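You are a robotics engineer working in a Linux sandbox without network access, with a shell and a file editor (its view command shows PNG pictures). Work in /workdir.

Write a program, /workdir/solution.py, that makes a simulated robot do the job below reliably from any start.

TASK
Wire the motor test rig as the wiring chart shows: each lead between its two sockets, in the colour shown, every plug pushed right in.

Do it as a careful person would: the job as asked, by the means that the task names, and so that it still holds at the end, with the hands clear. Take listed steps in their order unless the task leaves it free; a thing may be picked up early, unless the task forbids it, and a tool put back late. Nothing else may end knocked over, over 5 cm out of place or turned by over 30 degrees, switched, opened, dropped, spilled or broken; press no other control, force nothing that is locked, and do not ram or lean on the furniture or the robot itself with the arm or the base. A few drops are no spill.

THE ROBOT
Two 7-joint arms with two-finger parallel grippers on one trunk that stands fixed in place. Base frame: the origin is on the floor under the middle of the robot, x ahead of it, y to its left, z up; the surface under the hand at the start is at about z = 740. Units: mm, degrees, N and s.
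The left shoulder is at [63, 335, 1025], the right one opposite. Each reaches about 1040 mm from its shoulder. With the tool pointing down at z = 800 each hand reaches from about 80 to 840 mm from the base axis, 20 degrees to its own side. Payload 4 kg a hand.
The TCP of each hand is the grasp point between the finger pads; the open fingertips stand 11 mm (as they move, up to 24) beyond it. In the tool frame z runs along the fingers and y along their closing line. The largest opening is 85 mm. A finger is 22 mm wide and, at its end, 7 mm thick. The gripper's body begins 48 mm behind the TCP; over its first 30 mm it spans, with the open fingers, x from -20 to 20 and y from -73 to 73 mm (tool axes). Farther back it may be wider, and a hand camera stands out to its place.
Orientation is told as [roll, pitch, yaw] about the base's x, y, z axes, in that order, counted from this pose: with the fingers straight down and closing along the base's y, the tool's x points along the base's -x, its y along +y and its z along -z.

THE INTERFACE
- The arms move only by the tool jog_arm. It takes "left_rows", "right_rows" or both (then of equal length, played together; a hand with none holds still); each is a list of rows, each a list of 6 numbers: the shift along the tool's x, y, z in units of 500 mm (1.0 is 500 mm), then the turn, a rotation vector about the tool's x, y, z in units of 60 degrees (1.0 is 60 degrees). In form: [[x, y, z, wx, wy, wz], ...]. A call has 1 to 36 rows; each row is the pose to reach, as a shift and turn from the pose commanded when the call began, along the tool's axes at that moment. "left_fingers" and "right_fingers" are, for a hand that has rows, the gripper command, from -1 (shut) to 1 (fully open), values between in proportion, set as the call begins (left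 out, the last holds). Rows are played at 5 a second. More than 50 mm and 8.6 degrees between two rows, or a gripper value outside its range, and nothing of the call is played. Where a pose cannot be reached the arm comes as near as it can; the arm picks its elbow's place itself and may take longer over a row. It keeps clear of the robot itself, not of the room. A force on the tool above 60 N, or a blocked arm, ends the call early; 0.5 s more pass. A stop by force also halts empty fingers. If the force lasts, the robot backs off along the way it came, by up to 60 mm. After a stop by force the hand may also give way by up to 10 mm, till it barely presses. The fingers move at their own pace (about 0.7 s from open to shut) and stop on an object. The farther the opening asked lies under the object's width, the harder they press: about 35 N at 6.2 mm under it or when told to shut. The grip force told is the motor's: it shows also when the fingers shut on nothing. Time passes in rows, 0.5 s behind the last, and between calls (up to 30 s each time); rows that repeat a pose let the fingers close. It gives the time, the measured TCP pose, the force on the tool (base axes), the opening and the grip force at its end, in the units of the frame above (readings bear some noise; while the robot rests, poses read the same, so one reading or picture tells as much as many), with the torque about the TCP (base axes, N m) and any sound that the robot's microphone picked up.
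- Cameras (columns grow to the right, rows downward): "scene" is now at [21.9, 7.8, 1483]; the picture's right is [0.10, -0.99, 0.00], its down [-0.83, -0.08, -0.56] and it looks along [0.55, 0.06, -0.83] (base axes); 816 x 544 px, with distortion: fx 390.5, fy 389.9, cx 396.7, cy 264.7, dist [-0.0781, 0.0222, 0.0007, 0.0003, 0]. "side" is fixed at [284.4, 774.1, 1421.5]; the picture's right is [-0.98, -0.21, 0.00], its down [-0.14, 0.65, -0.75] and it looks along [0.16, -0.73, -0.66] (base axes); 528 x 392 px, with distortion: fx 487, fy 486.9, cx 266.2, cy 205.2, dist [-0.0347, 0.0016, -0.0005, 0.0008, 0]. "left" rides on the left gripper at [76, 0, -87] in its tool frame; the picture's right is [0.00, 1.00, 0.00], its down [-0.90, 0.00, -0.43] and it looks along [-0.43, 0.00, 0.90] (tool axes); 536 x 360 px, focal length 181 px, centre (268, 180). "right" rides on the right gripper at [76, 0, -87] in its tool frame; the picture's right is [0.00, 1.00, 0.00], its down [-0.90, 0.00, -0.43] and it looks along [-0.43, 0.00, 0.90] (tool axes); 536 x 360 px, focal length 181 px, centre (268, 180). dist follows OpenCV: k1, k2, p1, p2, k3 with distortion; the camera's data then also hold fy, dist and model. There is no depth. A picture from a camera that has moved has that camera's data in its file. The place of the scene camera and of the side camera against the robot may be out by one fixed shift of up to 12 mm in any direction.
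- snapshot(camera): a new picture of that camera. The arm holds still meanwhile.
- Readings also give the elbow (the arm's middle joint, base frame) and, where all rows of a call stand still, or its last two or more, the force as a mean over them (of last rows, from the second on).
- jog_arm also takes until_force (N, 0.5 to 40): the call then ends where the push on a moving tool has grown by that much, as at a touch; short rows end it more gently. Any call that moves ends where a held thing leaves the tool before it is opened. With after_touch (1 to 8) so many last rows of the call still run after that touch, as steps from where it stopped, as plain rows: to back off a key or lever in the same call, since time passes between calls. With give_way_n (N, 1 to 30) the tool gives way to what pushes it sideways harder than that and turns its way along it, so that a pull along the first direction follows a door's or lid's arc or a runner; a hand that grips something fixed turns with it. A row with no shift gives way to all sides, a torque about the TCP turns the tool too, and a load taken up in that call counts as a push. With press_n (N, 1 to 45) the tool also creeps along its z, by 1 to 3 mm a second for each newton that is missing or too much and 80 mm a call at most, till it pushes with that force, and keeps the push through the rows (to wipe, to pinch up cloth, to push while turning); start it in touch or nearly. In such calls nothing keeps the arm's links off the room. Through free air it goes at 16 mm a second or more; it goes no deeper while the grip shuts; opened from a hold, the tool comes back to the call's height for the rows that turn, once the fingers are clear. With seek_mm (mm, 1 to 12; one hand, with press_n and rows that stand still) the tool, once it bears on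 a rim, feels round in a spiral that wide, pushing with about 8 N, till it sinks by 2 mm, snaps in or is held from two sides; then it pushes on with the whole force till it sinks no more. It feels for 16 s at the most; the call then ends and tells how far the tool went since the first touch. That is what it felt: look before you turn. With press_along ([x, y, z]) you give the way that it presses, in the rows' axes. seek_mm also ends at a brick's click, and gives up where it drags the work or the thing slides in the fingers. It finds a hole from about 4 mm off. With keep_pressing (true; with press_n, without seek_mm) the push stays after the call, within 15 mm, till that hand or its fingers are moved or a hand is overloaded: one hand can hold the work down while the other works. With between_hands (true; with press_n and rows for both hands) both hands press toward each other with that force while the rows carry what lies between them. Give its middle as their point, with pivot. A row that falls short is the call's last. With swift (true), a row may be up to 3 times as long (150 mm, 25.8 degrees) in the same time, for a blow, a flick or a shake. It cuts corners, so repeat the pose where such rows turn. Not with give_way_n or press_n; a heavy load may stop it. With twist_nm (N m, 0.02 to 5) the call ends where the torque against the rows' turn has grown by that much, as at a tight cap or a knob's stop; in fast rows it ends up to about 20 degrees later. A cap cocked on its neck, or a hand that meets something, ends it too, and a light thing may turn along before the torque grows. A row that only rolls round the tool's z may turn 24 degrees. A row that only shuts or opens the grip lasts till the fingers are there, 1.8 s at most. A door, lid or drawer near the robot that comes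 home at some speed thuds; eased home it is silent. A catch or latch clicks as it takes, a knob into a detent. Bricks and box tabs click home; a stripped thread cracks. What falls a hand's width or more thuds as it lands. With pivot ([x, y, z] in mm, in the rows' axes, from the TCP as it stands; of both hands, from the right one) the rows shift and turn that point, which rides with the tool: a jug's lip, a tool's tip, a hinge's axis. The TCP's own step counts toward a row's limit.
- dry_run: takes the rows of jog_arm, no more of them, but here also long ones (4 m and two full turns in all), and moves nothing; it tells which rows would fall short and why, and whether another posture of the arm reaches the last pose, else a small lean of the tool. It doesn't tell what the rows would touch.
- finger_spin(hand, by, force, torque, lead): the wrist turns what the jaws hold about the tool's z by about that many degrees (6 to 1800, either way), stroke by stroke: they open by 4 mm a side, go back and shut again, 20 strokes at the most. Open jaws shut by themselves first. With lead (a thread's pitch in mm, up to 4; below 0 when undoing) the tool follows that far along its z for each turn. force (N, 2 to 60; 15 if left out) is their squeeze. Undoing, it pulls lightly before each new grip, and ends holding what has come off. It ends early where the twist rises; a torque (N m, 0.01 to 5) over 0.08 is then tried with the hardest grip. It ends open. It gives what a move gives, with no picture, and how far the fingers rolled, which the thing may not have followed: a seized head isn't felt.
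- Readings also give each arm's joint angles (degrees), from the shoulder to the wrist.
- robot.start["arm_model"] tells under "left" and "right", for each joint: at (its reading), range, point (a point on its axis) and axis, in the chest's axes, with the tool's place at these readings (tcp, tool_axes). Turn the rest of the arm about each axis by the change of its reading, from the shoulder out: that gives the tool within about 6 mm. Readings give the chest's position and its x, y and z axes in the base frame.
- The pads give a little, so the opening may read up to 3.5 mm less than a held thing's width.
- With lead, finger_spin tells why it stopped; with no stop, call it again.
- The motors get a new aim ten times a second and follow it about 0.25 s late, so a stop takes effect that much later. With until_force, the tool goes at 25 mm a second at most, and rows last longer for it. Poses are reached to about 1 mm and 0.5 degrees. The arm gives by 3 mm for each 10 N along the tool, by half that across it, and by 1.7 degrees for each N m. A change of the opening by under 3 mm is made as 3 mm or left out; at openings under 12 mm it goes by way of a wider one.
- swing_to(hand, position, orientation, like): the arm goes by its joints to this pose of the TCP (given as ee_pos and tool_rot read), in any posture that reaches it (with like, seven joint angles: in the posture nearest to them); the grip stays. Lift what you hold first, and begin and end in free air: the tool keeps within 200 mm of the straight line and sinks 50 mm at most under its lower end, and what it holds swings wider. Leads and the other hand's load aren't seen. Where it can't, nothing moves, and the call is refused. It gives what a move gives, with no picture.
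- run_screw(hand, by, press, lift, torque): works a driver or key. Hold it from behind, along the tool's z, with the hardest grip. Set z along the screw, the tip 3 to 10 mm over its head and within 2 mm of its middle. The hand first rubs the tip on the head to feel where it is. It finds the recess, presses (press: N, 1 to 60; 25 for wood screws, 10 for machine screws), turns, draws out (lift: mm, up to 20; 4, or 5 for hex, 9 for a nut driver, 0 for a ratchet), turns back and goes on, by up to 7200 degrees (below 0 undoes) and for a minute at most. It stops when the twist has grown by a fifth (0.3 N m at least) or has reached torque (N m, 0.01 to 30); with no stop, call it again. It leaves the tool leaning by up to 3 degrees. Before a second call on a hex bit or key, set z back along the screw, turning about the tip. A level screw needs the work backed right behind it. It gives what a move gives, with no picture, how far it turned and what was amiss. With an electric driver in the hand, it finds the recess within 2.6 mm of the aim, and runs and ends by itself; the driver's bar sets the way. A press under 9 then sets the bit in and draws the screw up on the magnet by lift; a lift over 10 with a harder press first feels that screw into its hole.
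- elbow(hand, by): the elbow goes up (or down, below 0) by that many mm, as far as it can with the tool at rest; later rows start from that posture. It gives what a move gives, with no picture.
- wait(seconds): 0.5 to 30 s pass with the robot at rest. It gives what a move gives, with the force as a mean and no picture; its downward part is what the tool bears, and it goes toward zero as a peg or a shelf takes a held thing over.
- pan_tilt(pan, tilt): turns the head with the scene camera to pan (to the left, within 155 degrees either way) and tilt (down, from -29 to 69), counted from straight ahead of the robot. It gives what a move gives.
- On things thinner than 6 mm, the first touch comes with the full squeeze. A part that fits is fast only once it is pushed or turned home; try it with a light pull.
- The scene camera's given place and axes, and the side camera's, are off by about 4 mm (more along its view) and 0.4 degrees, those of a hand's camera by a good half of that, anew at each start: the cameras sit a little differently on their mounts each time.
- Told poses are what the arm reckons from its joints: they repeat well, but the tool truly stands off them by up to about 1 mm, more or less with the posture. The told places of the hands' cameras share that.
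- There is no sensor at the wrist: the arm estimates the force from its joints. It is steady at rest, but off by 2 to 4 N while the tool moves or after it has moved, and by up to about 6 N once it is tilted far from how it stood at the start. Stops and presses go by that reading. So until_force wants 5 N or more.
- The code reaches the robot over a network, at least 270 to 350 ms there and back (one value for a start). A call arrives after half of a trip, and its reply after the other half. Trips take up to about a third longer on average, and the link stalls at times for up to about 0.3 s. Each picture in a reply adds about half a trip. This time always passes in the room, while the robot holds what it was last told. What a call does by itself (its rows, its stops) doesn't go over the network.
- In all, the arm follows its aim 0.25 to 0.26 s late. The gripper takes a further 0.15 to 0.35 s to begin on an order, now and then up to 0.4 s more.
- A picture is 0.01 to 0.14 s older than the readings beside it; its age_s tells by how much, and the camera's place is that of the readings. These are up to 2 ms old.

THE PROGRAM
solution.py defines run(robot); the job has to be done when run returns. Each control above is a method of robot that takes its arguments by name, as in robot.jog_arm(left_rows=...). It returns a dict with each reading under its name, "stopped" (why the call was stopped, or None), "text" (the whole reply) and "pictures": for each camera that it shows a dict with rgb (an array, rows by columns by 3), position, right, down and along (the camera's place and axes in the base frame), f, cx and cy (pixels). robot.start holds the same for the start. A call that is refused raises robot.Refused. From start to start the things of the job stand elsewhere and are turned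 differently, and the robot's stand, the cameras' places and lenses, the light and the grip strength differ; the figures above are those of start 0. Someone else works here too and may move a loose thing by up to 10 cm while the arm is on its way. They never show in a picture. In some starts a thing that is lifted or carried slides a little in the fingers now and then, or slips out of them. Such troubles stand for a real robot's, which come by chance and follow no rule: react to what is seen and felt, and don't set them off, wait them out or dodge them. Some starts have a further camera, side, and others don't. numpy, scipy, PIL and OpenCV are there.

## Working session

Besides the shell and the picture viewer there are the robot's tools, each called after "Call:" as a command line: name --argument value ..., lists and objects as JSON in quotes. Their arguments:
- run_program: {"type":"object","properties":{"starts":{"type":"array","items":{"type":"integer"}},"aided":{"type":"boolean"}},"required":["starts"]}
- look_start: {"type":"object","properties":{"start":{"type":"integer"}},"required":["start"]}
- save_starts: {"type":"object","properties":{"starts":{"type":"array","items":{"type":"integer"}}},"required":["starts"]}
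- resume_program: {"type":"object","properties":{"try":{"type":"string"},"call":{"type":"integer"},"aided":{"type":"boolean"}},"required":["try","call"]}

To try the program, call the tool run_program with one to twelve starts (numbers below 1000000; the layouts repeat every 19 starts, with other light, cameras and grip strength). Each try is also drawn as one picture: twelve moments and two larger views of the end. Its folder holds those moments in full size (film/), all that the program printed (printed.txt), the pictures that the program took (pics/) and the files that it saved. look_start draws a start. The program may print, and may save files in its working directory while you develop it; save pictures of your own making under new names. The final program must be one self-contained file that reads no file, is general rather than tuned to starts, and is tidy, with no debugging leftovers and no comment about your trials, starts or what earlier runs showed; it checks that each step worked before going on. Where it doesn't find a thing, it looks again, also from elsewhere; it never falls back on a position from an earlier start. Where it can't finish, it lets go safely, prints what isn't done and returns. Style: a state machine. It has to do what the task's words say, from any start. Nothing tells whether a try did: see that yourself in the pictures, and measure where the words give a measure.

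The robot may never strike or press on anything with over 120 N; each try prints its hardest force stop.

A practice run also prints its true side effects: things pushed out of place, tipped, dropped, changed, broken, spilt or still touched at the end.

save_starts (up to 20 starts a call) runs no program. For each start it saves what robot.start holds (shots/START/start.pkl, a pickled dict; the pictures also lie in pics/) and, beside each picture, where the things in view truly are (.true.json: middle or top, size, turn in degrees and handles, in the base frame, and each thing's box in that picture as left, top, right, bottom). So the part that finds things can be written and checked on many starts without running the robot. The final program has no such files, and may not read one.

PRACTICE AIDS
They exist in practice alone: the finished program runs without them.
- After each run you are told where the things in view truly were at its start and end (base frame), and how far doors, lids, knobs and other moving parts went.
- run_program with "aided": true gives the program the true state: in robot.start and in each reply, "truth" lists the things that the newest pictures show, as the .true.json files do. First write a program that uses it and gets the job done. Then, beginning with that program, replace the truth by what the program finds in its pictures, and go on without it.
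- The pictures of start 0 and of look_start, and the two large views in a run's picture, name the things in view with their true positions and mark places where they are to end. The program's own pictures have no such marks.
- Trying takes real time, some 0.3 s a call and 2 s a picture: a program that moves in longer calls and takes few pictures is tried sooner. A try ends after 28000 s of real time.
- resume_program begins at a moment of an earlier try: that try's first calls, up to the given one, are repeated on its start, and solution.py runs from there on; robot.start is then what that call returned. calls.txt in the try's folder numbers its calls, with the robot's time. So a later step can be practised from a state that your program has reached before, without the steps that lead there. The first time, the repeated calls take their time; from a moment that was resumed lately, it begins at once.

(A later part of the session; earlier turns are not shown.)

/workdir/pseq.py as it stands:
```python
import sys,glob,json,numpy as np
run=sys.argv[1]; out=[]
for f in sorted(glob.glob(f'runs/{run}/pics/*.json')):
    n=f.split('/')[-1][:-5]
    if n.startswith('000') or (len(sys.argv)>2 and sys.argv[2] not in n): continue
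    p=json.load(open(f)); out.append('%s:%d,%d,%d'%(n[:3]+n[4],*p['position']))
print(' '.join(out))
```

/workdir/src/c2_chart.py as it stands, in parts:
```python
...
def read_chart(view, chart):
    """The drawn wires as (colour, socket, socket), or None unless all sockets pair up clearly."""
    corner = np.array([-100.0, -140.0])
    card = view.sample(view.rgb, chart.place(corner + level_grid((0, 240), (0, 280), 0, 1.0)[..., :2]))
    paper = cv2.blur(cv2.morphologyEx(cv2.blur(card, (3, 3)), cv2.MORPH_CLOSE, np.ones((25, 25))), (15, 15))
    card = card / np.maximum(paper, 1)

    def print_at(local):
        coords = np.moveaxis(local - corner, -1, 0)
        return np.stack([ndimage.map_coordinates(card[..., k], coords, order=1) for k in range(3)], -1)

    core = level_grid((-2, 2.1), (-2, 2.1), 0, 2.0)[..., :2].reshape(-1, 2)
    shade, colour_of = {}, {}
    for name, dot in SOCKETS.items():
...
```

```bash
cd /workdir && sed -i 's|    card = card / np.maximum(paper, 1)|    card = (card + 0.01) / (paper + 0.01)|' src/c2_chart.py && ./mk.sh final && python -W error -c "import solution" && awk 'length>120' solution.py; grep -c "" solution.py; grep -n "#D\|print(" solution.py; cp solution.py solution_v029.py; rm -rf src_v029; cp -r src src_v029; cat t1.py | head -30; ls shots | wc -l; cat verify.py
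```

```text
1502
908:                print(f"The step '{state.__name__}' broke off: {error}")
912:        print("Not done: no plug is home in " + ", ".join(missing) if missing else "Done: every lead is wired.")
from common import *
from scipy.optimize import least_squares
from scipy.spatial.transform import Rotation as Rot
from scipy import ndimage as ni
L=pickle.load(open('runs/003_start0/log.pkl','rb'))
P=[l[2]['pictures'][l[1]] for l in L][:12]
px=[(142,214),(273,221),(421,231),(551,240),(734,251),(265,352),(597,373),(726,381),(125,485),(256,494),(587,515),(717,523),(116,639),(246,648),(579,668),(709,677)]
S=np.array([[690-v/3,255-u/3,772] for u,v in px])
ang=np.linspace(0,2*np.pi,36,endpoint=False); U=np.stack([np.cos(ang),np.sin(ang),0*ang],1)
def ring(p,c):
    g=cv2.cvtColor(p['rgb'],cv2.COLOR_RGB2GRAY).astype(np.float32)
    c=c.copy(); rs=np.arange(4.5,9.6,0.25)
    for it in range(4):
        m=project(p,c+U[:,None]*rs[None,:,None])
        if m.min()<1 or m[...,0].max()>534 or m[...,1].max()>358: return None
        v=ni.map_coordinates(g,[m[...,1],m[...,0]],order=3)
        d=np.diff(v,axis=1); k=d.argmax(1); rr=(rs[1:]+rs[:-1])/2
        w=np.clip(d-0.5*d.max(1,keepdims=True),0,None)*(abs(np.arange(d.shape[1])-k[:,None])<=4); r=(w*rr).sum(1)/(w.sum(1)+1e-9)
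        A=np.c_[U[:,:2],np.ones(36)]; ok=np.ones(36,bool)
        for _ in range(3):
            x=np.linalg.lstsq(A[ok],r[ok],rcond=None)[0]; e=r-A@x; ok=abs(e)<max(0.25,2.5*np.median(abs(e)))
        c[:2]+=x[:2]
    if (abs(e)<0.35).sum()<28 or abs(x[2]-7)>0.6: return None
    return project(p,c),x[2]
obs=[]
for i,p in enumerate(P):
    for k in range(16):
        r=ring(p,S[k])
        if r: obs.append((i,k,r[0],r[1]))
print(len(obs),np.mean([o[3] for o in obs]))
39
import sys,glob,json,cv2,numpy as np
from lib import *
from common import sheet
def load(f):
    p=json.load(open(f[:-4]+'.json')); p['rgb']=cv2.imread(f)[...,::-1].copy(); return p
def check(run):
    fs=sorted(f for f in glob.glob(f'runs/{run}/pics/*.png') if not f.split('/')[-1].startswith('000'))
    for f in [f for f in fs if 'scene' in f]:
        scene=View(load(f)); board,_=search_board(scene,Board(575,0,774,0),330,30)
        chart=search_chart(scene,board); wires=chart and read_chart(scene,chart)
        if wires: break
    card=scene.sample(scene.rgb,chart.place(level_grid((125,-85,),(125,-125),0,-1.25)[...,:2]))
    colour={n:w[0] for w in wires for n in w[1:]}
    out={}; top=np.zeros((168,200,3)); 
    for hand,side in (('left',1),('right',-1)):
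        hs=[f for f in fs if hand in f]
        views=[View(load(f)) for f in hs[:4]]; rings=[]; b=board
        free=[n for n in SOCKETS if side==1 or SOCKETS[n][1]<0]
        for v in views:
            g,_=search_board(v,b,*((12,1.5) if any(rings) else (110,9))); found=find_rings(v,g,free)
            if len(found)>=3: b=fit_board(v,found,g,True)
            rings.append(find_rings(v,b,free))
        mount,b=calibrate(views,rings,b); white=paper_white(views[0],b,rings[0])
        if side==1:
            first=[f for f in fs if 'right' in f][0]
            blocks=[[f for f in hs if f<first][-4:],hs[-4:]]
        last=[View(load(f),mount,white) for f in hs[-4:]]
        for n in SOCKETS:
            if SOCKETS[n][1]*side>0:
                foot=b.socket(n); vs=[v for v in last if v.shows(foot) and v.shows(foot+32*UP)]
                g=np.stack(np.meshgrid(np.arange(-2,2.1,.5),np.arange(-2,2.1,.5),np.arange(-4,10.1,.5),indexing='ij'),-1).reshape(-1,3)
                sc=np.mean([body_score(v,v.likeness(colour[n]),foot+g,band=1.0) for v in vs],0)
                w=np.clip(sc-sc.max()+0.02,0,None); out[n]=((w@g/w.sum())[2],sc.max())
        grid=b.place(level_grid((125,-85),(125,-125),0,-1.25)[...,:2])+30*UP
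        dist=np.array([np.linalg.norm((grid-v.position)[...,:2],axis=-1)+1e3*~v.shows(grid) for v in last])
        ims=np.array([v.sample(v.rgb,grid)/white*215 for v in last])
        im=np.take_along_axis(ims,dist.argmin(0)[None,...,None],0)[0]
        half=slice(0,104) if side==1 else slice(104,200); top[:,half]=im[:,half]
    h=np.array([v[0] for v in out.values()]); s=np.array([v[1] for v in out.values()])
    print(run,'rise mm',h.round(1).tolist(),'min score %.2f'%s.min(),flush=True)
    card=card*230/np.percentile(card,90)
    im=np.clip(np.hstack([card,top]),0,255).astype(np.uint8).copy(); cv2.putText(im,run[9:],(85,160),0,.5,(255,0,255),2)
    return im
if __name__=='__main__':
    sheet([check(d[5:]) for d in sorted(glob.glob('runs/'+sys.argv[1]+'*'))],3)
```

Call:
run_program --starts '[300,301,302,303,304,305,306,307,308,309,310,311]'

```text
start 300: the program ran to its end; ended at 736 s after 354 calls; force stops 0; side effects: none; picture: runs/029_start300/film.png
truly, at the start (base frame, mm): yellow lead middle [446.0, 233.0, 748.0]; yellow plug middle [426.0, 130.0, 766.0], turned 90.0 degrees; yellow plug middle [466.0, 130.0, 766.0], turned 90.0 degrees; blue lead middle [526.0, 233.0, 748.0]; blue plug middle [506.0, 130.0, 766.0], turned 90.0 degrees; blue plug middle [546.0, 130.0, 766.0], turned 90.0 degrees; black lead middle [606.0, 233.0, 748.0]; black plug middle [586.0, 130.0, 766.0], turned 90.0 degrees; black plug middle [626.0, 130.0, 766.0], turned 90.0 degrees; red lead middle [642.0, 193.0, 755.0]; red plug middle [660.0, 106.0, 746.0], turned -120.0 degrees; red plug middle [706.0, 130.0, 766.0], turned 90.0 degrees; yellow lead middle [446.0, -322.0, 748.0]; yellow plug middle [426.0, -220.0, 766.0], turned -90.0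 degrees; yellow plug middle [466.0, -220.0, 766.0], turned -90.0 degrees; blue lead middle [526.0, -323.0, 748.0]
truly, at the end (base frame, mm): yellow lead middle [433.0, 118.0, 761.0]; yellow plug middle [469.0, 41.0, 783.0], turned 145.0 degrees; yellow plug middle [521.0, 41.0, 783.0], turned 151.0 degrees; blue lead middle [452.0, 93.0, 779.0]; blue plug middle [469.0, -3.0, 783.0], turned 116.0 degrees; blue plug middle [521.0, -3.0, 783.0], turned 117.0 degrees; black lead middle [530.0, 104.0, 770.0]; black plug middle [569.0, -2.0, 783.0], turned 117.0 degrees; black plug middle [613.0, 42.0, 783.0], turned 120.0 degrees; red lead middle [656.0, 39.0, 778.0]; red plug middle [613.0, -2.0, 783.0], turned 122.0 degrees; red plug middle [614.0, -52.0, 783.0], turned 120.0 degrees; yellow lead middle [442.0, -215.0, 766.0]; yellow plug middle [470.0, -159.0, 783.0], turned -155.0 degrees; yellow plug middle [522.0, -115.0, 783.0], turned -131.0 degrees; blue lead middle [440.0, -223.0, 765.0]
Done: every lead is wired.

start 301: the program ran to its end; ended at 542 s after 288 calls; force stops 0; side effects: none; picture: runs/029_start301/film.png
truly, at the start (base frame, mm): yellow lead middle [396.0, 333.0, 748.0]; yellow plug middle [376.0, 230.0, 766.0], turned 90.0 degrees; yellow plug middle [416.0, 230.0, 766.0], turned 90.0 degrees; blue lead middle [476.0, 332.0, 748.0]; blue plug middle [456.0, 230.0, 766.0], turned 90.0 degrees; blue plug middle [496.0, 230.0, 766.0], turned 90.0 degrees; black lead middle [556.0, 333.0, 748.0]; black plug middle [536.0, 230.0, 766.0], turned 90.0 degrees; black plug middle [576.0, 230.0, 766.0], turned 90.0 degrees; red lead middle [636.0, 333.0, 748.0]; red plug middle [616.0, 230.0, 766.0], turned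 90.0 degrees; red plug middle [656.0, 230.0, 766.0], turned 90.0 degrees; yellow lead middle [396.0, -223.0, 748.0]; yellow plug middle [376.0, -120.0, 766.0], turned -90.0 degrees; yellow plug middle [416.0, -120.0, 766.0], turned -90.0 degrees; blue lead middle [476.0, -223.0, 748.0]
truly, at the end (base frame, mm): yellow lead middle [410.0, 221.0, 768.0]; yellow plug middle [467.0, 169.0, 783.0], turned 165.0 degrees; yellow plug middle [518.0, 163.0, 783.0], turned 165.0 degrees; blue lead middle [437.0, 212.0, 776.0]; blue plug middle [462.0, 125.0, 783.0], turned 122.0 degrees; blue plug middle [513.0, 119.0, 783.0], turned 122.0 degrees; black lead middle [521.0, 216.0, 769.0]; black plug middle [561.0, 114.0, 783.0], turned 124.0 degrees; black plug middle [610.0, 153.0, 783.0], turned 135.0 degrees; red lead middle [585.0, 182.0, 783.0]; red plug middle [605.0, 109.0, 783.0], turned 115.0 degrees; red plug middle [599.0, 60.0, 783.0], turned 106.0 degrees; yellow lead middle [407.0, -82.0, 770.0]; yellow plug middle [445.0, -30.0, 783.0], turned -158.0 degrees; yellow plug middle [501.0, 8.0, 783.0], turned -140.0 degrees; blue lead middle [403.0, -87.0, 769.0]
Done: every lead is wired.

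start 302: the program ran to its end; ended at 535 s after 284 calls; force stops 0; side effects: none; picture: runs/029_start302/film.png
truly, at the start (base frame, mm): yellow lead middle [446.0, 283.0, 748.0]; yellow plug middle [426.0, 180.0, 766.0], turned 90.0 degrees; yellow plug middle [466.0, 180.0, 766.0], turned 90.0 degrees; blue lead middle [526.0, 282.0, 748.0]; blue plug middle [506.0, 180.0, 766.0], turned 90.0 degrees; blue plug middle [546.0, 180.0, 766.0], turned 90.0 degrees; black lead middle [606.0, 283.0, 748.0]; black plug middle [586.0, 180.0, 766.0], turned 90.0 degrees; black plug middle [626.0, 180.0, 766.0], turned 90.0 degrees; red lead middle [686.0, 283.0, 748.0]; red plug middle [666.0, 180.0, 766.0], turned 90.0 degrees; red plug middle [706.0, 180.0, 766.0], turned 90.0 degrees; yellow lead middle [446.0, -273.0, 748.0]; yellow plug middle [426.0, -170.0, 766.0], turned -90.0 degrees; yellow plug middle [466.0, -170.0, 766.0], turned -90.0 degrees; blue lead middle [526.0, -273.0, 748.0]
truly, at the end (base frame, mm): yellow lead middle [420.0, 187.0, 761.0]; yellow plug middle [464.0, 117.0, 783.0], turned 152.0 degrees; yellow plug middle [516.0, 116.0, 783.0], turned 144.0 degrees; blue lead middle [449.0, 169.0, 778.0]; blue plug middle [463.0, 73.0, 783.0], turned 114.0 degrees; blue plug middle [515.0, 72.0, 783.0], turned 117.0 degrees; black lead middle [529.0, 180.0, 767.0]; black plug middle [563.0, 71.0, 783.0], turned 114.0 degrees; black plug middle [608.0, 115.0, 783.0], turned 115.0 degrees; red lead middle [597.0, 143.0, 782.0]; red plug middle [607.0, 71.0, 783.0], turned 114.0 degrees; red plug middle [606.0, 21.0, 783.0], turned 115.0 degrees; yellow lead middle [447.0, -149.0, 769.0]; yellow plug middle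 [461.0, -83.0, 783.0], turned -142.0 degrees; yellow plug middle [513.0, -40.0, 783.0], turned -133.0 degrees; blue lead middle [433.0, -150.0, 768.0]
Done: every lead is wired.

start 303: the program ran to its end; ended at 603 s after 307 calls; force stops 0; side effects: none; picture: runs/029_start303/film.png
truly, at the start (base frame, mm): yellow lead middle [346.0, 183.0, 748.0]; yellow plug middle [326.0, 80.0, 766.0], turned 90.0 degrees; yellow plug middle [366.0, 80.0, 766.0], turned 90.0 degrees; blue lead middle [426.0, 183.0, 748.0]; blue plug middle [406.0, 80.0, 766.0], turned 90.0 degrees; blue plug middle [446.0, 80.0, 766.0], turned 90.0 degrees; black lead middle [506.0, 183.0, 748.0]; black plug middle [486.0, 80.0, 766.0], turned 90.0 degrees; black plug middle [526.0, 80.0, 766.0], turned 90.0 degrees; red lead middle [586.0, 183.0, 748.0]; red plug middle [566.0, 80.0, 766.0], turned 90.0 degrees; red plug middle [606.0, 80.0, 766.0], turned 90.0 degrees; yellow lead middle [346.0, -372.0, 748.0]; yellow plug middle [326.0, -270.0, 766.0], turned -90.0 degrees; yellow plug middle [366.0, -270.0, 766.0], turned -90.0 degrees; blue lead middle [426.0, -373.0, 748.0]
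truly, at the end (base frame, mm): yellow lead middle [340.0, 68.0, 763.0]; yellow plug middle [385.0, 3.0, 783.0], turned 161.0 degrees; yellow plug middle [437.0, 1.0, 783.0], turned 162.0 degrees; blue lead middle [353.0, 43.0, 769.0]; blue plug middle [383.0, -41.0, 783.0], turned 113.0 degrees; blue plug middle [435.0, -43.0, 783.0], turned 116.0 degrees; black lead middle [445.0, 60.0, 769.0]; black plug middle [483.0, -45.0, 783.0], turned 118.0 degrees; black plug middle [529.0, -2.0, 783.0], turned 121.0 degrees; red lead middle [513.0, 26.0, 782.0]; red plug middle [527.0, -46.0, 782.0], turned 113.0 degrees; red plug middle [525.0, -96.0, 783.0], turned 113.0 degrees; yellow lead middle [349.0, -255.0, 769.0]; yellow plug middle [377.0, -197.0, 783.0], turned -145.0 degrees; yellow plug middle [431.0, -155.0, 783.0], turned -134.0 degrees; blue lead middle [339.0, -256.0, 767.0]
Done: every lead is wired.

start 304: the program ran to its end; ended at 552 s after 284 calls; force stops 0; side effects: none; picture: runs/029_start304/film.png
truly, at the start (base frame, mm): yellow lead middle [396.0, 383.0, 748.0]; yellow plug middle [376.0, 280.0, 766.0], turned 90.0 degrees; yellow plug middle [416.0, 280.0, 766.0], turned 90.0 degrees; blue lead middle [476.0, 382.0, 748.0]; blue plug middle [456.0, 280.0, 766.0], turned 90.0 degrees; blue plug middle [496.0, 280.0, 766.0], turned 90.0 degrees; black lead middle [556.0, 383.0, 748.0]; black plug middle [536.0, 280.0, 766.0], turned 90.0 degrees; black plug middle [576.0, 280.0, 766.0], turned 90.0 degrees; red lead middle [636.0, 383.0, 748.0]; red plug middle [616.0, 280.0, 766.0], turned 90.0 degrees; red plug middle [656.0, 280.0, 766.0], turned 90.0 degrees; yellow lead middle [396.0, -173.0,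 748.0]; yellow plug middle [376.0, -70.0, 766.0], turned -90.0 degrees; yellow plug middle [416.0, -70.0, 766.0], turned -90.0 degrees; blue lead middle [476.0, -173.0, 748.0]
truly, at the end (base frame, mm): yellow lead middle [426.0, 278.0, 769.0]; yellow plug middle [476.0, 216.0, 783.0], turned 163.0 degrees; yellow plug middle [528.0, 213.0, 783.0], turned 163.0 degrees; blue lead middle [439.0, 254.0, 771.0]; blue plug middle [473.0, 172.0, 783.0], turned 129.0 degrees; blue plug middle [525.0, 169.0, 783.0], turned 126.0 degrees; black lead middle [525.0, 263.0, 769.0]; black plug middle [573.0, 166.0, 783.0], turned 128.0 degrees; black plug middle [619.0, 207.0, 783.0], turned 150.0 degrees; red lead middle [588.0, 234.0, 784.0]; red plug middle [617.0, 163.0, 783.0], turned 120.0 degrees; red plug middle [613.0, 113.0, 783.0], turned 114.0 degrees; yellow lead middle [418.0, -28.0, 768.0]; yellow plug middle [463.0, 17.0, 783.0], turned -165.0 degrees; yellow plug middle [518.0, 57.0, 783.0], turned -139.0 degrees; blue lead middle [417.0, -36.0, 768.0]
Done: every lead is wired.

start 305: the program ran to its end; ended at 680 s after 349 calls; force stops 0; side effects: none; picture: runs/029_start305/film.png
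truly, at the start (base frame, mm): yellow lead middle [546.0, 183.0, 748.0]; yellow plug middle [526.0, 80.0, 766.0], turned 90.0 degrees; yellow plug middle [566.0, 80.0, 766.0], turned 90.0 degrees; blue lead middle [626.0, 183.0, 748.0]; blue plug middle [606.0, 80.0, 766.0], turned 90.0 degrees; blue plug middle [646.0, 80.0, 766.0], turned 90.0 degrees; black lead middle [706.0, 183.0, 748.0]; black plug middle [686.0, 80.0, 766.0], turned 90.0 degrees; black plug middle [726.0, 80.0, 766.0], turned 90.0 degrees; red lead middle [786.0, 183.0, 748.0]; red plug middle [766.0, 80.0, 766.0], turned 90.0 degrees; red plug middle [806.0, 80.0, 766.0], turned 90.0 degrees; yellow lead middle [546.0, -372.0, 748.0]; yellow plug middle [526.0, -270.0, 766.0], turned -90.0 degrees; yellow plug middle [566.0, -270.0, 766.0], turned -90.0 degrees; blue lead middle [626.0, -373.0, 748.0]
truly, at the end (base frame, mm): yellow lead middle [533.0, 69.0, 762.0]; yellow plug middle [584.0, 7.0, 783.0], turned 157.0 degrees; yellow plug middle [636.0, 7.0, 782.0], turned 154.0 degrees; blue lead middle [572.0, 61.0, 782.0]; blue plug middle [584.0, -37.0, 783.0], turned 116.0 degrees; blue plug middle [636.0, -37.0, 783.0], turned 111.0 degrees; black lead middle [637.0, 63.0, 769.0]; black plug middle [684.0, -37.0, 783.0], turned 125.0 degrees; black plug middle [728.0, 7.0, 782.0], turned 128.0 degrees; red lead middle [711.0, 33.0, 784.0]; red plug middle [728.0, -37.0, 783.0], turned 115.0 degrees; red plug middle [728.0, -87.0, 783.0], turned 127.0 degrees; yellow lead middle [551.0, -246.0, 768.0]; yellow plug middle [584.0, -193.0, 783.0], turned -156.0 degrees; yellow plug middle [636.0, -149.0, 783.0], turned -135.0 degrees; blue lead middle [548.0, -253.0, 768.0]
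Done: every lead is wired.

start 306: the program ran to its end; ended at 538 s after 284 calls; force stops 0; side effects: none; picture: runs/029_start306/film.png
truly, at the start (base frame, mm): yellow lead middle [496.0, 183.0, 748.0]; yellow plug middle [476.0, 80.0, 766.0], turned 90.0 degrees; yellow plug middle [516.0, 80.0, 766.0], turned 90.0 degrees; blue lead middle [576.0, 183.0, 748.0]; blue plug middle [556.0, 80.0, 766.0], turned 90.0 degrees; blue plug middle [596.0, 80.0, 766.0], turned 90.0 degrees; black lead middle [656.0, 183.0, 748.0]; black plug middle [636.0, 80.0, 766.0], turned 90.0 degrees; black plug middle [676.0, 80.0, 766.0], turned 90.0 degrees; red lead middle [736.0, 183.0, 748.0]; red plug middle [716.0, 80.0, 766.0], turned 90.0 degrees; red plug middle [756.0, 80.0, 766.0], turned 90.0 degrees; yellow lead middle [496.0, -372.0, 748.0]; yellow plug middle [476.0, -270.0, 766.0], turned -90.0 degrees; yellow plug middle [516.0, -270.0, 766.0], turned -90.0 degrees; blue lead middle [576.0, -373.0, 748.0]
truly, at the end (base frame, mm): yellow lead middle [475.0, 66.0, 762.0]; yellow plug middle [520.0, -2.0, 783.0], turned 149.0 degrees; yellow plug middle [572.0, -3.0, 782.0], turned 151.0 degrees; blue lead middle [504.0, 50.0, 783.0]; blue plug middle [519.0, -46.0, 783.0], turned 115.0 degrees; blue plug middle [571.0, -47.0, 783.0], turned 115.0 degrees; black lead middle [581.0, 57.0, 770.0]; black plug middle [619.0, -48.0, 783.0], turned 115.0 degrees; black plug middle [664.0, -6.0, 783.0], turned 116.0 degrees; red lead middle [651.0, 22.0, 783.0]; red plug middle [663.0, -50.0, 783.0], turned 113.0 degrees; red plug middle [662.0, -100.0, 783.0], turned 120.0 degrees; yellow lead middle [487.0, -260.0, 768.0];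 yellow plug middle [515.0, -202.0, 783.0], turned -150.0 degrees; yellow plug middle [569.0, -159.0, 783.0], turned -134.0 degrees; blue lead middle [482.0, -266.0, 768.0]
Done: every lead is wired.

start 307: the program ran to its end; ended at 560 s after 285 calls; force stops 0; side effects: none; picture: runs/029_start307/film.png
truly, at the start (base frame, mm): yellow lead middle [446.0, 333.0, 748.0]; yellow plug middle [426.0, 230.0, 766.0], turned 90.0 degrees; yellow plug middle [466.0, 230.0, 766.0], turned 90.0 degrees; blue lead middle [526.0, 332.0, 748.0]; blue plug middle [506.0, 230.0, 766.0], turned 90.0 degrees; blue plug middle [546.0, 230.0, 766.0], turned 90.0 degrees; black lead middle [606.0, 333.0, 748.0]; black plug middle [586.0, 230.0, 766.0], turned 90.0 degrees; black plug middle [626.0, 230.0, 766.0], turned 90.0 degrees; red lead middle [686.0, 333.0, 748.0]; red plug middle [666.0, 230.0, 766.0], turned 90.0 degrees; red plug middle [706.0, 230.0, 766.0], turned 90.0 degrees; yellow lead middle [446.0, -223.0, 748.0]; yellow plug middle [426.0, -120.0, 766.0], turned -90.0 degrees; yellow plug middle [466.0, -120.0, 766.0], turned -90.0 degrees; blue lead middle [526.0, -223.0, 748.0]
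truly, at the end (base frame, mm): yellow lead middle [458.0, 211.0, 770.0]; yellow plug middle [508.0, 148.0, 783.0], turned 164.0 degrees; yellow plug middle [560.0, 150.0, 783.0], turned 170.0 degrees; blue lead middle [472.0, 186.0, 773.0]; blue plug middle [510.0, 104.0, 783.0], turned 123.0 degrees; blue plug middle [562.0, 107.0, 783.0], turned 129.0 degrees; black lead middle [555.0, 204.0, 770.0]; black plug middle [610.0, 109.0, 783.0], turned 132.0 degrees; black plug middle [652.0, 155.0, 783.0], turned 138.0 degrees; red lead middle [631.0, 182.0, 782.0]; red plug middle [654.0, 112.0, 783.0], turned 119.0 degrees; red plug middle [657.0, 61.0, 783.0], turned 117.0 degrees; yellow lead middle [475.0, -97.0, 770.0]; yellow plug middle [519.0, -52.0, 783.0], turned -163.0 degrees; yellow plug middle [568.0, -5.0, 783.0], turned -128.0 degrees; blue lead middle [468.0, -100.0, 766.0]
Done: every lead is wired.

start 308: the program ran to its end; ended at 592 s after 287 calls; force stops 0; side effects: none; picture: runs/029_start308/film.png
truly, at the start (base frame, mm): yellow lead middle [496.0, 283.0, 748.0]; yellow plug middle [476.0, 180.0, 766.0], turned 90.0 degrees; yellow plug middle [516.0, 180.0, 766.0], turned 90.0 degrees; blue lead middle [576.0, 283.0, 748.0]; blue plug middle [556.0, 180.0, 766.0], turned 90.0 degrees; blue plug middle [596.0, 180.0, 766.0], turned 90.0 degrees; black lead middle [656.0, 283.0, 748.0]; black plug middle [636.0, 180.0, 766.0], turned 90.0 degrees; black plug middle [676.0, 180.0, 766.0], turned 90.0 degrees; red lead middle [736.0, 283.0, 748.0]; red plug middle [716.0, 180.0, 766.0], turned 90.0 degrees; red plug middle [756.0, 180.0, 766.0], turned 90.0 degrees; yellow lead middle [496.0, -272.0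, 748.0]; yellow plug middle [476.0, -170.0, 766.0], turned -90.0 degrees; yellow plug middle [516.0, -170.0, 766.0], turned -90.0 degrees; blue lead middle [576.0, -273.0, 748.0]
truly, at the end (base frame, mm): yellow lead middle [506.0, 163.0, 763.0]; yellow plug middle [563.0, 111.0, 783.0], turned 167.0 degrees; yellow plug middle [615.0, 107.0, 783.0], turned 162.0 degrees; blue lead middle [539.0, 158.0, 779.0]; blue plug middle [560.0, 67.0, 783.0], turned 121.0 degrees; blue plug middle [612.0, 63.0, 783.0], turned 125.0 degrees; black lead middle [615.0, 160.0, 769.0]; black plug middle [660.0, 60.0, 783.0], turned 129.0 degrees; black plug middle [706.0, 101.0, 782.0], turned 139.0 degrees; red lead middle [685.0, 130.0, 783.0]; red plug middle [703.0, 57.0, 783.0], turned 114.0 degrees; red plug middle [700.0, 7.0, 783.0], turned 111.0 degrees; yellow lead middle [510.0, -138.0, 768.0]; yellow plug middle [550.0, -89.0, 783.0], turned -163.0 degrees; yellow plug middle [604.0, -49.0, 783.0], turned -136.0 degrees; blue lead middle [510.0, -149.0, 769.0]
Done: every lead is wired.

start 309: the program ran to its end; ended at 542 s after 286 calls; force stops 0; side effects: none; picture: runs/029_start309/film.png
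truly, at the start (base frame, mm): yellow lead middle [396.0, 383.0, 748.0]; yellow plug middle [376.0, 280.0, 766.0], turned 90.0 degrees; yellow plug middle [416.0, 280.0, 766.0], turned 90.0 degrees; blue lead middle [476.0, 382.0, 748.0]; blue plug middle [456.0, 280.0, 766.0], turned 90.0 degrees; blue plug middle [496.0, 280.0, 766.0], turned 90.0 degrees; black lead middle [556.0, 383.0, 748.0]; black plug middle [536.0, 280.0, 766.0], turned 90.0 degrees; black plug middle [576.0, 280.0, 766.0], turned 90.0 degrees; red lead middle [636.0, 383.0, 748.0]; red plug middle [616.0, 280.0, 766.0], turned 90.0 degrees; red plug middle [656.0, 280.0, 766.0], turned 90.0 degrees; yellow lead middle [396.0, -173.0, 748.0]; yellow plug middle [376.0, -70.0, 766.0], turned -90.0 degrees; yellow plug middle [416.0, -70.0, 766.0], turned -90.0 degrees; blue lead middle [476.0, -173.0, 748.0]
truly, at the end (base frame, mm): yellow lead middle [369.0, 283.0, 759.0]; yellow plug middle [397.0, 197.0, 783.0], turned 134.0 degrees; yellow plug middle [449.0, 202.0, 783.0], turned 143.0 degrees; blue lead middle [383.0, 251.0, 774.0]; blue plug middle [402.0, 153.0, 783.0], turned 120.0 degrees; blue plug middle [453.0, 159.0, 783.0], turned 119.0 degrees; black lead middle [457.0, 269.0, 767.0]; black plug middle [501.0, 164.0, 783.0], turned 120.0 degrees; black plug middle [540.0, 212.0, 782.0], turned 125.0 degrees; red lead middle [531.0, 239.0, 782.0]; red plug middle [545.0, 168.0, 783.0], turned 120.0 degrees; red plug middle [550.0, 118.0, 783.0], turned 122.0 degrees; yellow lead middle [392.0, -59.0, 767.0]; yellow plug middle [418.0, -2.0, 783.0], turned -151.0 degrees; yellow plug middle [465.0, 47.0, 783.0], turned -127.0 degrees; blue lead middle [391.0, -68.0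, 767.0]
Done: every lead is wired.

start 310: the program ran to its end; ended at 552 s after 285 calls; force stops 0; side effects: none; picture: runs/029_start310/film.png
truly, at the start (base frame, mm): yellow lead middle [496.0, 283.0, 748.0]; yellow plug middle [476.0, 180.0, 766.0], turned 90.0 degrees; yellow plug middle [516.0, 180.0, 766.0], turned 90.0 degrees; blue lead middle [576.0, 283.0, 748.0]; blue plug middle [556.0, 180.0, 766.0], turned 90.0 degrees; blue plug middle [596.0, 180.0, 766.0], turned 90.0 degrees; black lead middle [656.0, 283.0, 748.0]; black plug middle [636.0, 180.0, 766.0], turned 90.0 degrees; black plug middle [676.0, 180.0, 766.0], turned 90.0 degrees; red lead middle [736.0, 283.0, 748.0]; red plug middle [716.0, 180.0, 766.0], turned 90.0 degrees; red plug middle [756.0, 180.0, 766.0], turned 90.0 degrees; yellow lead middle [496.0, -272.0, 748.0]; yellow plug middle [476.0, -170.0, 766.0], turned -90.0 degrees; yellow plug middle [516.0, -170.0, 766.0], turned -90.0 degrees; blue lead middle [576.0, -273.0, 748.0]
truly, at the end (base frame, mm): yellow lead middle [476.0, 181.0, 759.0]; yellow plug middle [510.0, 102.0, 783.0], turned 143.0 degrees; yellow plug middle [562.0, 105.0, 783.0], turned 149.0 degrees; blue lead middle [493.0, 154.0, 775.0]; blue plug middle [512.0, 58.0, 783.0], turned 116.0 degrees; blue plug middle [564.0, 61.0, 783.0], turned 117.0 degrees; black lead middle [570.0, 168.0, 768.0]; black plug middle [612.0, 63.0, 783.0], turned 119.0 degrees; black plug middle [654.0, 109.0, 783.0], turned 119.0 degrees; red lead middle [647.0, 137.0, 782.0]; red plug middle [656.0, 65.0, 783.0], turned 117.0 degrees; red plug middle [659.0, 15.0, 783.0], turned 119.0 degrees; yellow lead middle [491.0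, -154.0, 768.0]; yellow plug middle [520.0, -98.0, 783.0], turned -153.0 degrees; yellow plug middle [570.0, -51.0, 783.0], turned -131.0 degrees; blue lead middle [492.0, -164.0, 768.0]
Done: every lead is wired.

start 311: the program ran to its end; ended at 581 s after 286 calls; force stops 0; side effects: none; picture: runs/029_start311/film.png
truly, at the start (base frame, mm): yellow lead middle [496.0, 333.0, 748.0]; yellow plug middle [476.0, 230.0, 766.0], turned 90.0 degrees; yellow plug middle [516.0, 230.0, 766.0], turned 90.0 degrees; blue lead middle [576.0, 332.0, 748.0]; blue plug middle [556.0, 230.0, 766.0], turned 90.0 degrees; blue plug middle [596.0, 230.0, 766.0], turned 90.0 degrees; black lead middle [656.0, 333.0, 748.0]; black plug middle [636.0, 230.0, 766.0], turned 90.0 degrees; black plug middle [676.0, 230.0, 766.0], turned 90.0 degrees; red lead middle [736.0, 333.0, 748.0]; red plug middle [716.0, 230.0, 766.0], turned 90.0 degrees; red plug middle [756.0, 230.0, 766.0], turned 90.0 degrees; yellow lead middle [496.0, -223.0, 748.0]; yellow plug middle [476.0, -120.0, 766.0], turned -90.0 degrees; yellow plug middle [516.0, -120.0, 766.0], turned -90.0 degrees; blue lead middle [576.0, -223.0, 748.0]
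truly, at the end (base frame, mm): yellow lead middle [507.0, 235.0, 767.0]; yellow plug middle [548.0, 169.0, 783.0], turned 159.0 degrees; yellow plug middle [600.0, 164.0, 783.0], turned 164.0 degrees; blue lead middle [518.0, 211.0, 770.0]; blue plug middle [544.0, 125.0, 783.0], turned 114.0 degrees; blue plug middle [596.0, 120.0, 783.0], turned 117.0 degrees; black lead middle [602.0, 216.0, 769.0]; black plug middle [643.0, 115.0, 783.0], turned 122.0 degrees; black plug middle [691.0, 155.0, 783.0], turned 137.0 degrees; red lead middle [674.0, 184.0, 782.0]; red plug middle [687.0, 111.0, 783.0], turned 115.0 degrees; red plug middle [682.0, 61.0, 783.0], turned 109.0 degrees; yellow lead middle [496.0, -86.0, 771.0]; yellow plug middle [529.0, -30.0, 783.0], turned -150.0 degrees; yellow plug middle [585.0, 8.0, 783.0], turned -139.0 degrees; blue lead middle [488.0, -89.0, 769.0]
Done: every lead is wired.
```

```bash
cd /workdir && python verify.py 029 2>&1 | tail -14; cat runs/029_*/printed.txt | sort | uniq -c
```

```text
029_start300 rise mm [-1.4, 0.7, -0.3, -1.1, -1.4, -0.6, -1.4, -0.7, -0.2, -0.4, -0.7, -0.2, -0.7, -0.1, -0.9, -0.6] min score 0.58
029_start301 rise mm [-1.3, 1.7, -1.1, -1.4, -1.0, 0.1, -0.7, -0.1, -0.1, -0.5, -0.5, -0.3, -0.6, 0.1, 0.0, -0.3] min score 0.54
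029_start302 rise mm [-1.5, 1.2, -1.0, -1.6, -0.8, -0.4, -2.0, -0.5, -0.3, -0.3, -0.7, -0.2, -0.4, 0.4, -0.5, -0.5] min score 0.54
029_start303 rise mm [-1.3, 1.1, 3.3, -0.6, -0.1, 0.3, -0.7, -0.4, -0.2, -0.6, -0.9, -0.4, -0.4, -0.1, -0.1, -0.7] min score 0.58
029_start304 rise mm [-0.6, 1.0, 1.0, -1.6, -1.2, -0.2, 0.8, -0.1, -0.7, -0.5, -1.0, -0.5, -0.6, -0.4, -0.4, -0.6] min score 0.46
029_start305 rise mm [-0.1, 0.5, -3.5, -0.9, -0.9, 0.3, -0.3, -0.6, -0.0, -0.5, -0.5, -0.6, -1.1, 0.1, -0.1, -0.3] min score 0.49
029_start306 rise mm [-1.4, 0.4, 0.9, -1.1, -0.9, -0.3, -1.0, -0.6, -0.5, -0.7, -1.1, -0.5, -1.0, 0.2, -0.5, -0.5] min score 0.58
029_start307 rise mm [-1.3, 1.2, -0.9, -1.2, -1.2, -0.3, -0.6, -0.1, -0.4, -0.4, -0.6, -0.0, -0.7, -0.0, -0.3, -0.6] min score 0.52
029_start308 rise mm [-0.8, 0.6, 3.3, -1.1, -1.1, -0.5, -0.3, -0.4, -0.5, -0.8, -0.6, -1.0, -0.8, -0.5, -0.6, -0.7] min score 0.61
029_start309 rise mm [-1.1, 0.7, -0.2, -1.8, 0.2, -0.6, -1.4, -0.2, -0.1, -0.7, -0.2, -0.2, -0.5, -0.0, -0.5, 0.2] min score 0.58
029_start310 rise mm [-1.9, 0.6, -0.5, -1.0, -0.8, -0.2, -1.6, -0.3, 0.1, -0.6, -0.7, -0.5, -1.0, -0.1, -0.4, -0.5] min score 0.59
029_start311 rise mm [-0.2, 0.5, -0.5, -0.6, -0.7, -0.2, 0.1, -0.1, -0.7, -1.0, -1.3, -0.3, -1.3, -0.0, -0.4, -0.9] min score 0.61
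     12 Done: every lead is wired.
```

View /workdir/v/a.png

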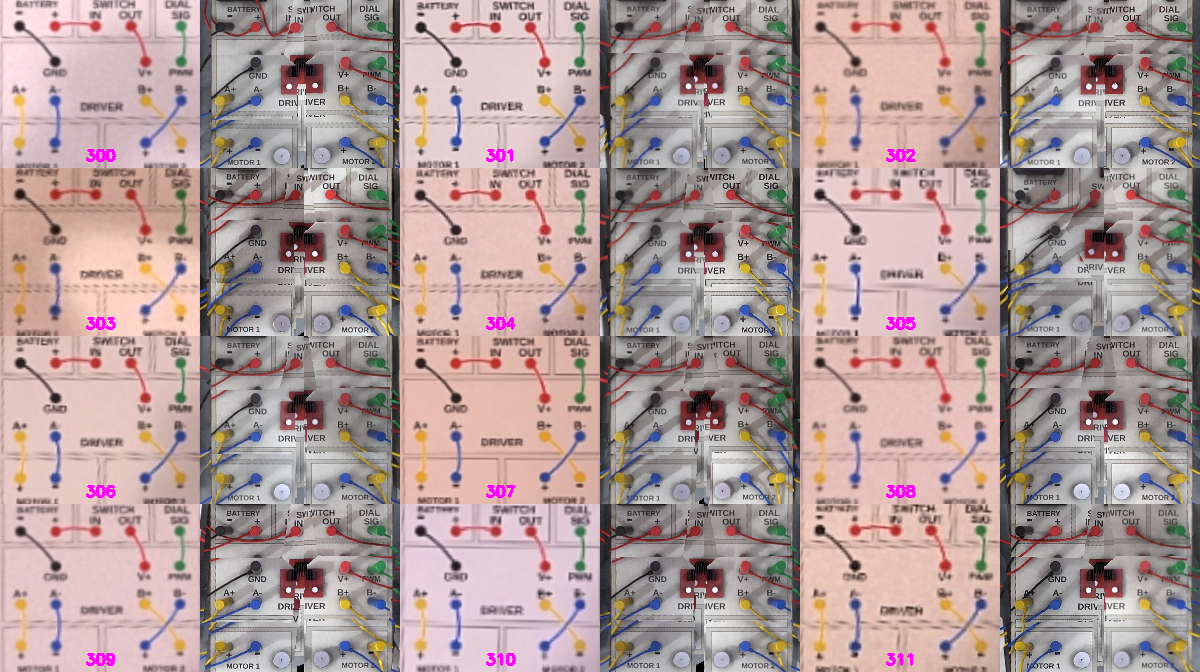

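```bash
cd /workdir && head -5 runs/029_start303/calls.txt | cut -c1-250; ls runs/029_start303; for s in 303 308 309; do echo == $s; python pseq.py 029_start$s | fold -w 220; done
```

```text
1 3.9 s jog_arm
2 5.1 s swing_to
3 9.2 s jog_arm
4 13.3 s swing_to
5 13.6 s snapshot
calls.txt
film
film.png
pics
printed.txt
solution.py
== 303
007s:13,-22,1478 010l:412,-14,991 012l:412,-94,972 015l:461,-136,936 017l:450,3,992 018l:450,3,992 021l:294,30,927 030l:274,83,931 032l:294,31,926 039l:354,-64,956 041l:356,-66,923 052l:334,30,926 058l:400,-62,957 061l:4
01,-63,923 071l:374,30,927 077l:341,-101,956 080l:342,-103,924 090l:414,30,926 096l:396,-104,957 098l:397,-105,923 108l:455,31,927 114l:442,-105,956 116l:443,-107,924 125l:494,29,926 131l:491,-67,956 133l:493,-66,922 142
l:535,30,926 150l:514,84,932 153l:534,30,926 158l:486,-106,957 161l:486,-108,924 170l:575,31,927 175l:483,-157,956 177l:484,-157,922 186l:374,-47,932 189l:453,-52,930 191l:534,-54,932 193l:521,-114,931 199r:405,-178,990 
201r:413,-97,973 203r:463,-56,937 205r:452,-196,993 206r:452,-196,993 208r:292,-215,925 214r:373,-119,956 216r:376,-119,922 230r:332,-216,925 236r:391,-88,956 238r:391,-87,921 247r:372,-216,925 252r:339,-83,955 254r:341,
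-83,922 263r:413,-216,926 268r:392,-129,955 270r:393,-129,922 279r:453,-215,925 284r:440,-132,956 287r:440,-131,922 295r:492,-215,925 300r:483,-133,955 303r:484,-132,922 311r:533,-215,924 316r:441,-89,956 319r:441,-88,92
2 327r:573,-216,925 332r:487,-71,955 334r:486,-71,921 343r:369,-139,930 345r:450,-143,929 347r:528,-146,929 349r:520,-85,931
== 308
007s:27,5,1489 010l:580,91,988 012l:583,9,971 015l:597,-14,936 017l:625,105,990 018l:625,105,990 021l:444,128,926 028l:559,37,956 030l:561,36,923 041l:485,130,927 048l:574,44,957 050l:575,44,923 061l:525,128,927 067l:521
,1,957 070l:524,1,923 080l:563,129,926 086l:575,-2,956 088l:577,-2,923 098l:605,129,926 104l:619,-4,957 106l:619,-4,923 116l:644,129,927 122l:668,37,956 124l:669,36,922 133l:678,128,923 139l:655,-6,952 141l:655,-9,919 15
0l:691,152,918 156l:615,-7,948 158l:615,-9,915 168l:550,57,931 170l:629,52,931 172l:709,47,931 174l:695,-11,931 180r:580,-73,990 182r:585,6,974 184r:591,26,938 187r:625,-91,994 188r:625,-91,994 190r:443,-116,925 196r:544
,-12,956 198r:544,-12,922 207r:484,-116,926 212r:568,18,956 214r:567,18,922 223r:523,-116,926 229r:512,19,957 231r:512,20,922 239r:563,-117,927 245r:561,-28,957 247r:561,-27,923 256r:603,-116,926 261r:610,-29,956 263r:61
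0,-28,923 274r:644,-117,926 279r:652,-33,956 281r:652,-33,922 291r:683,-116,925 296r:612,13,957 298r:611,13,922 307r:704,-119,918 312r:612,-15,947 314r:612,-16,914 323r:544,-33,930 325r:623,-38,931 327r:703,-43,930 329r:
698,17,931
== 309
007s:8,16,1472 010s:28,11,1491 013l:433,183,993 015l:438,102,967 018l:489,60,933 020l:476,202,988 021l:476,202,988 024l:343,229,927 030l:368,127,957 033l:370,125,923 043l:383,228,926 049l:411,137,957 052l:413,135,923 062
l:423,229,926 069l:363,87,955 071l:365,87,922 081l:463,228,927 087l:412,94,956 090l:416,93,922 100l:503,229,926 106l:461,99,957 108l:462,97,922 117l:544,229,927 123l:500,147,956 125l:502,146,923 135l:583,228,926 141l:504
,104,957 143l:506,103,923 152l:623,227,926 158l:511,53,956 160l:512,53,922 169l:391,143,930 171l:472,151,931 173l:551,160,931 175l:548,99,931 180r:432,21,990 182r:436,101,968 184r:486,144,933 187r:474,3,988 188r:474,3,98
8 190r:342,-17,926 196r:380,64,957 198r:380,65,922 207r:384,-17,926 212r:427,114,956 214r:428,113,922 223r:423,-17,926 229r:372,106,956 231r:373,107,921 239r:463,-17,925 245r:428,67,955 247r:428,67,922 256r:503,-17,925 2
61r:476,73,956 263r:476,73,923 272r:542,-16,925 277r:521,78,956 279r:521,79,922 288r:584,-16,926 293r:473,117,956 295r:472,117,922 304r:623,-17,925 309r:514,139,956 311r:514,139,922 320r:403,53,931 322r:481,61,930 324r:5
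61,69,930 326r:545,127,930
```

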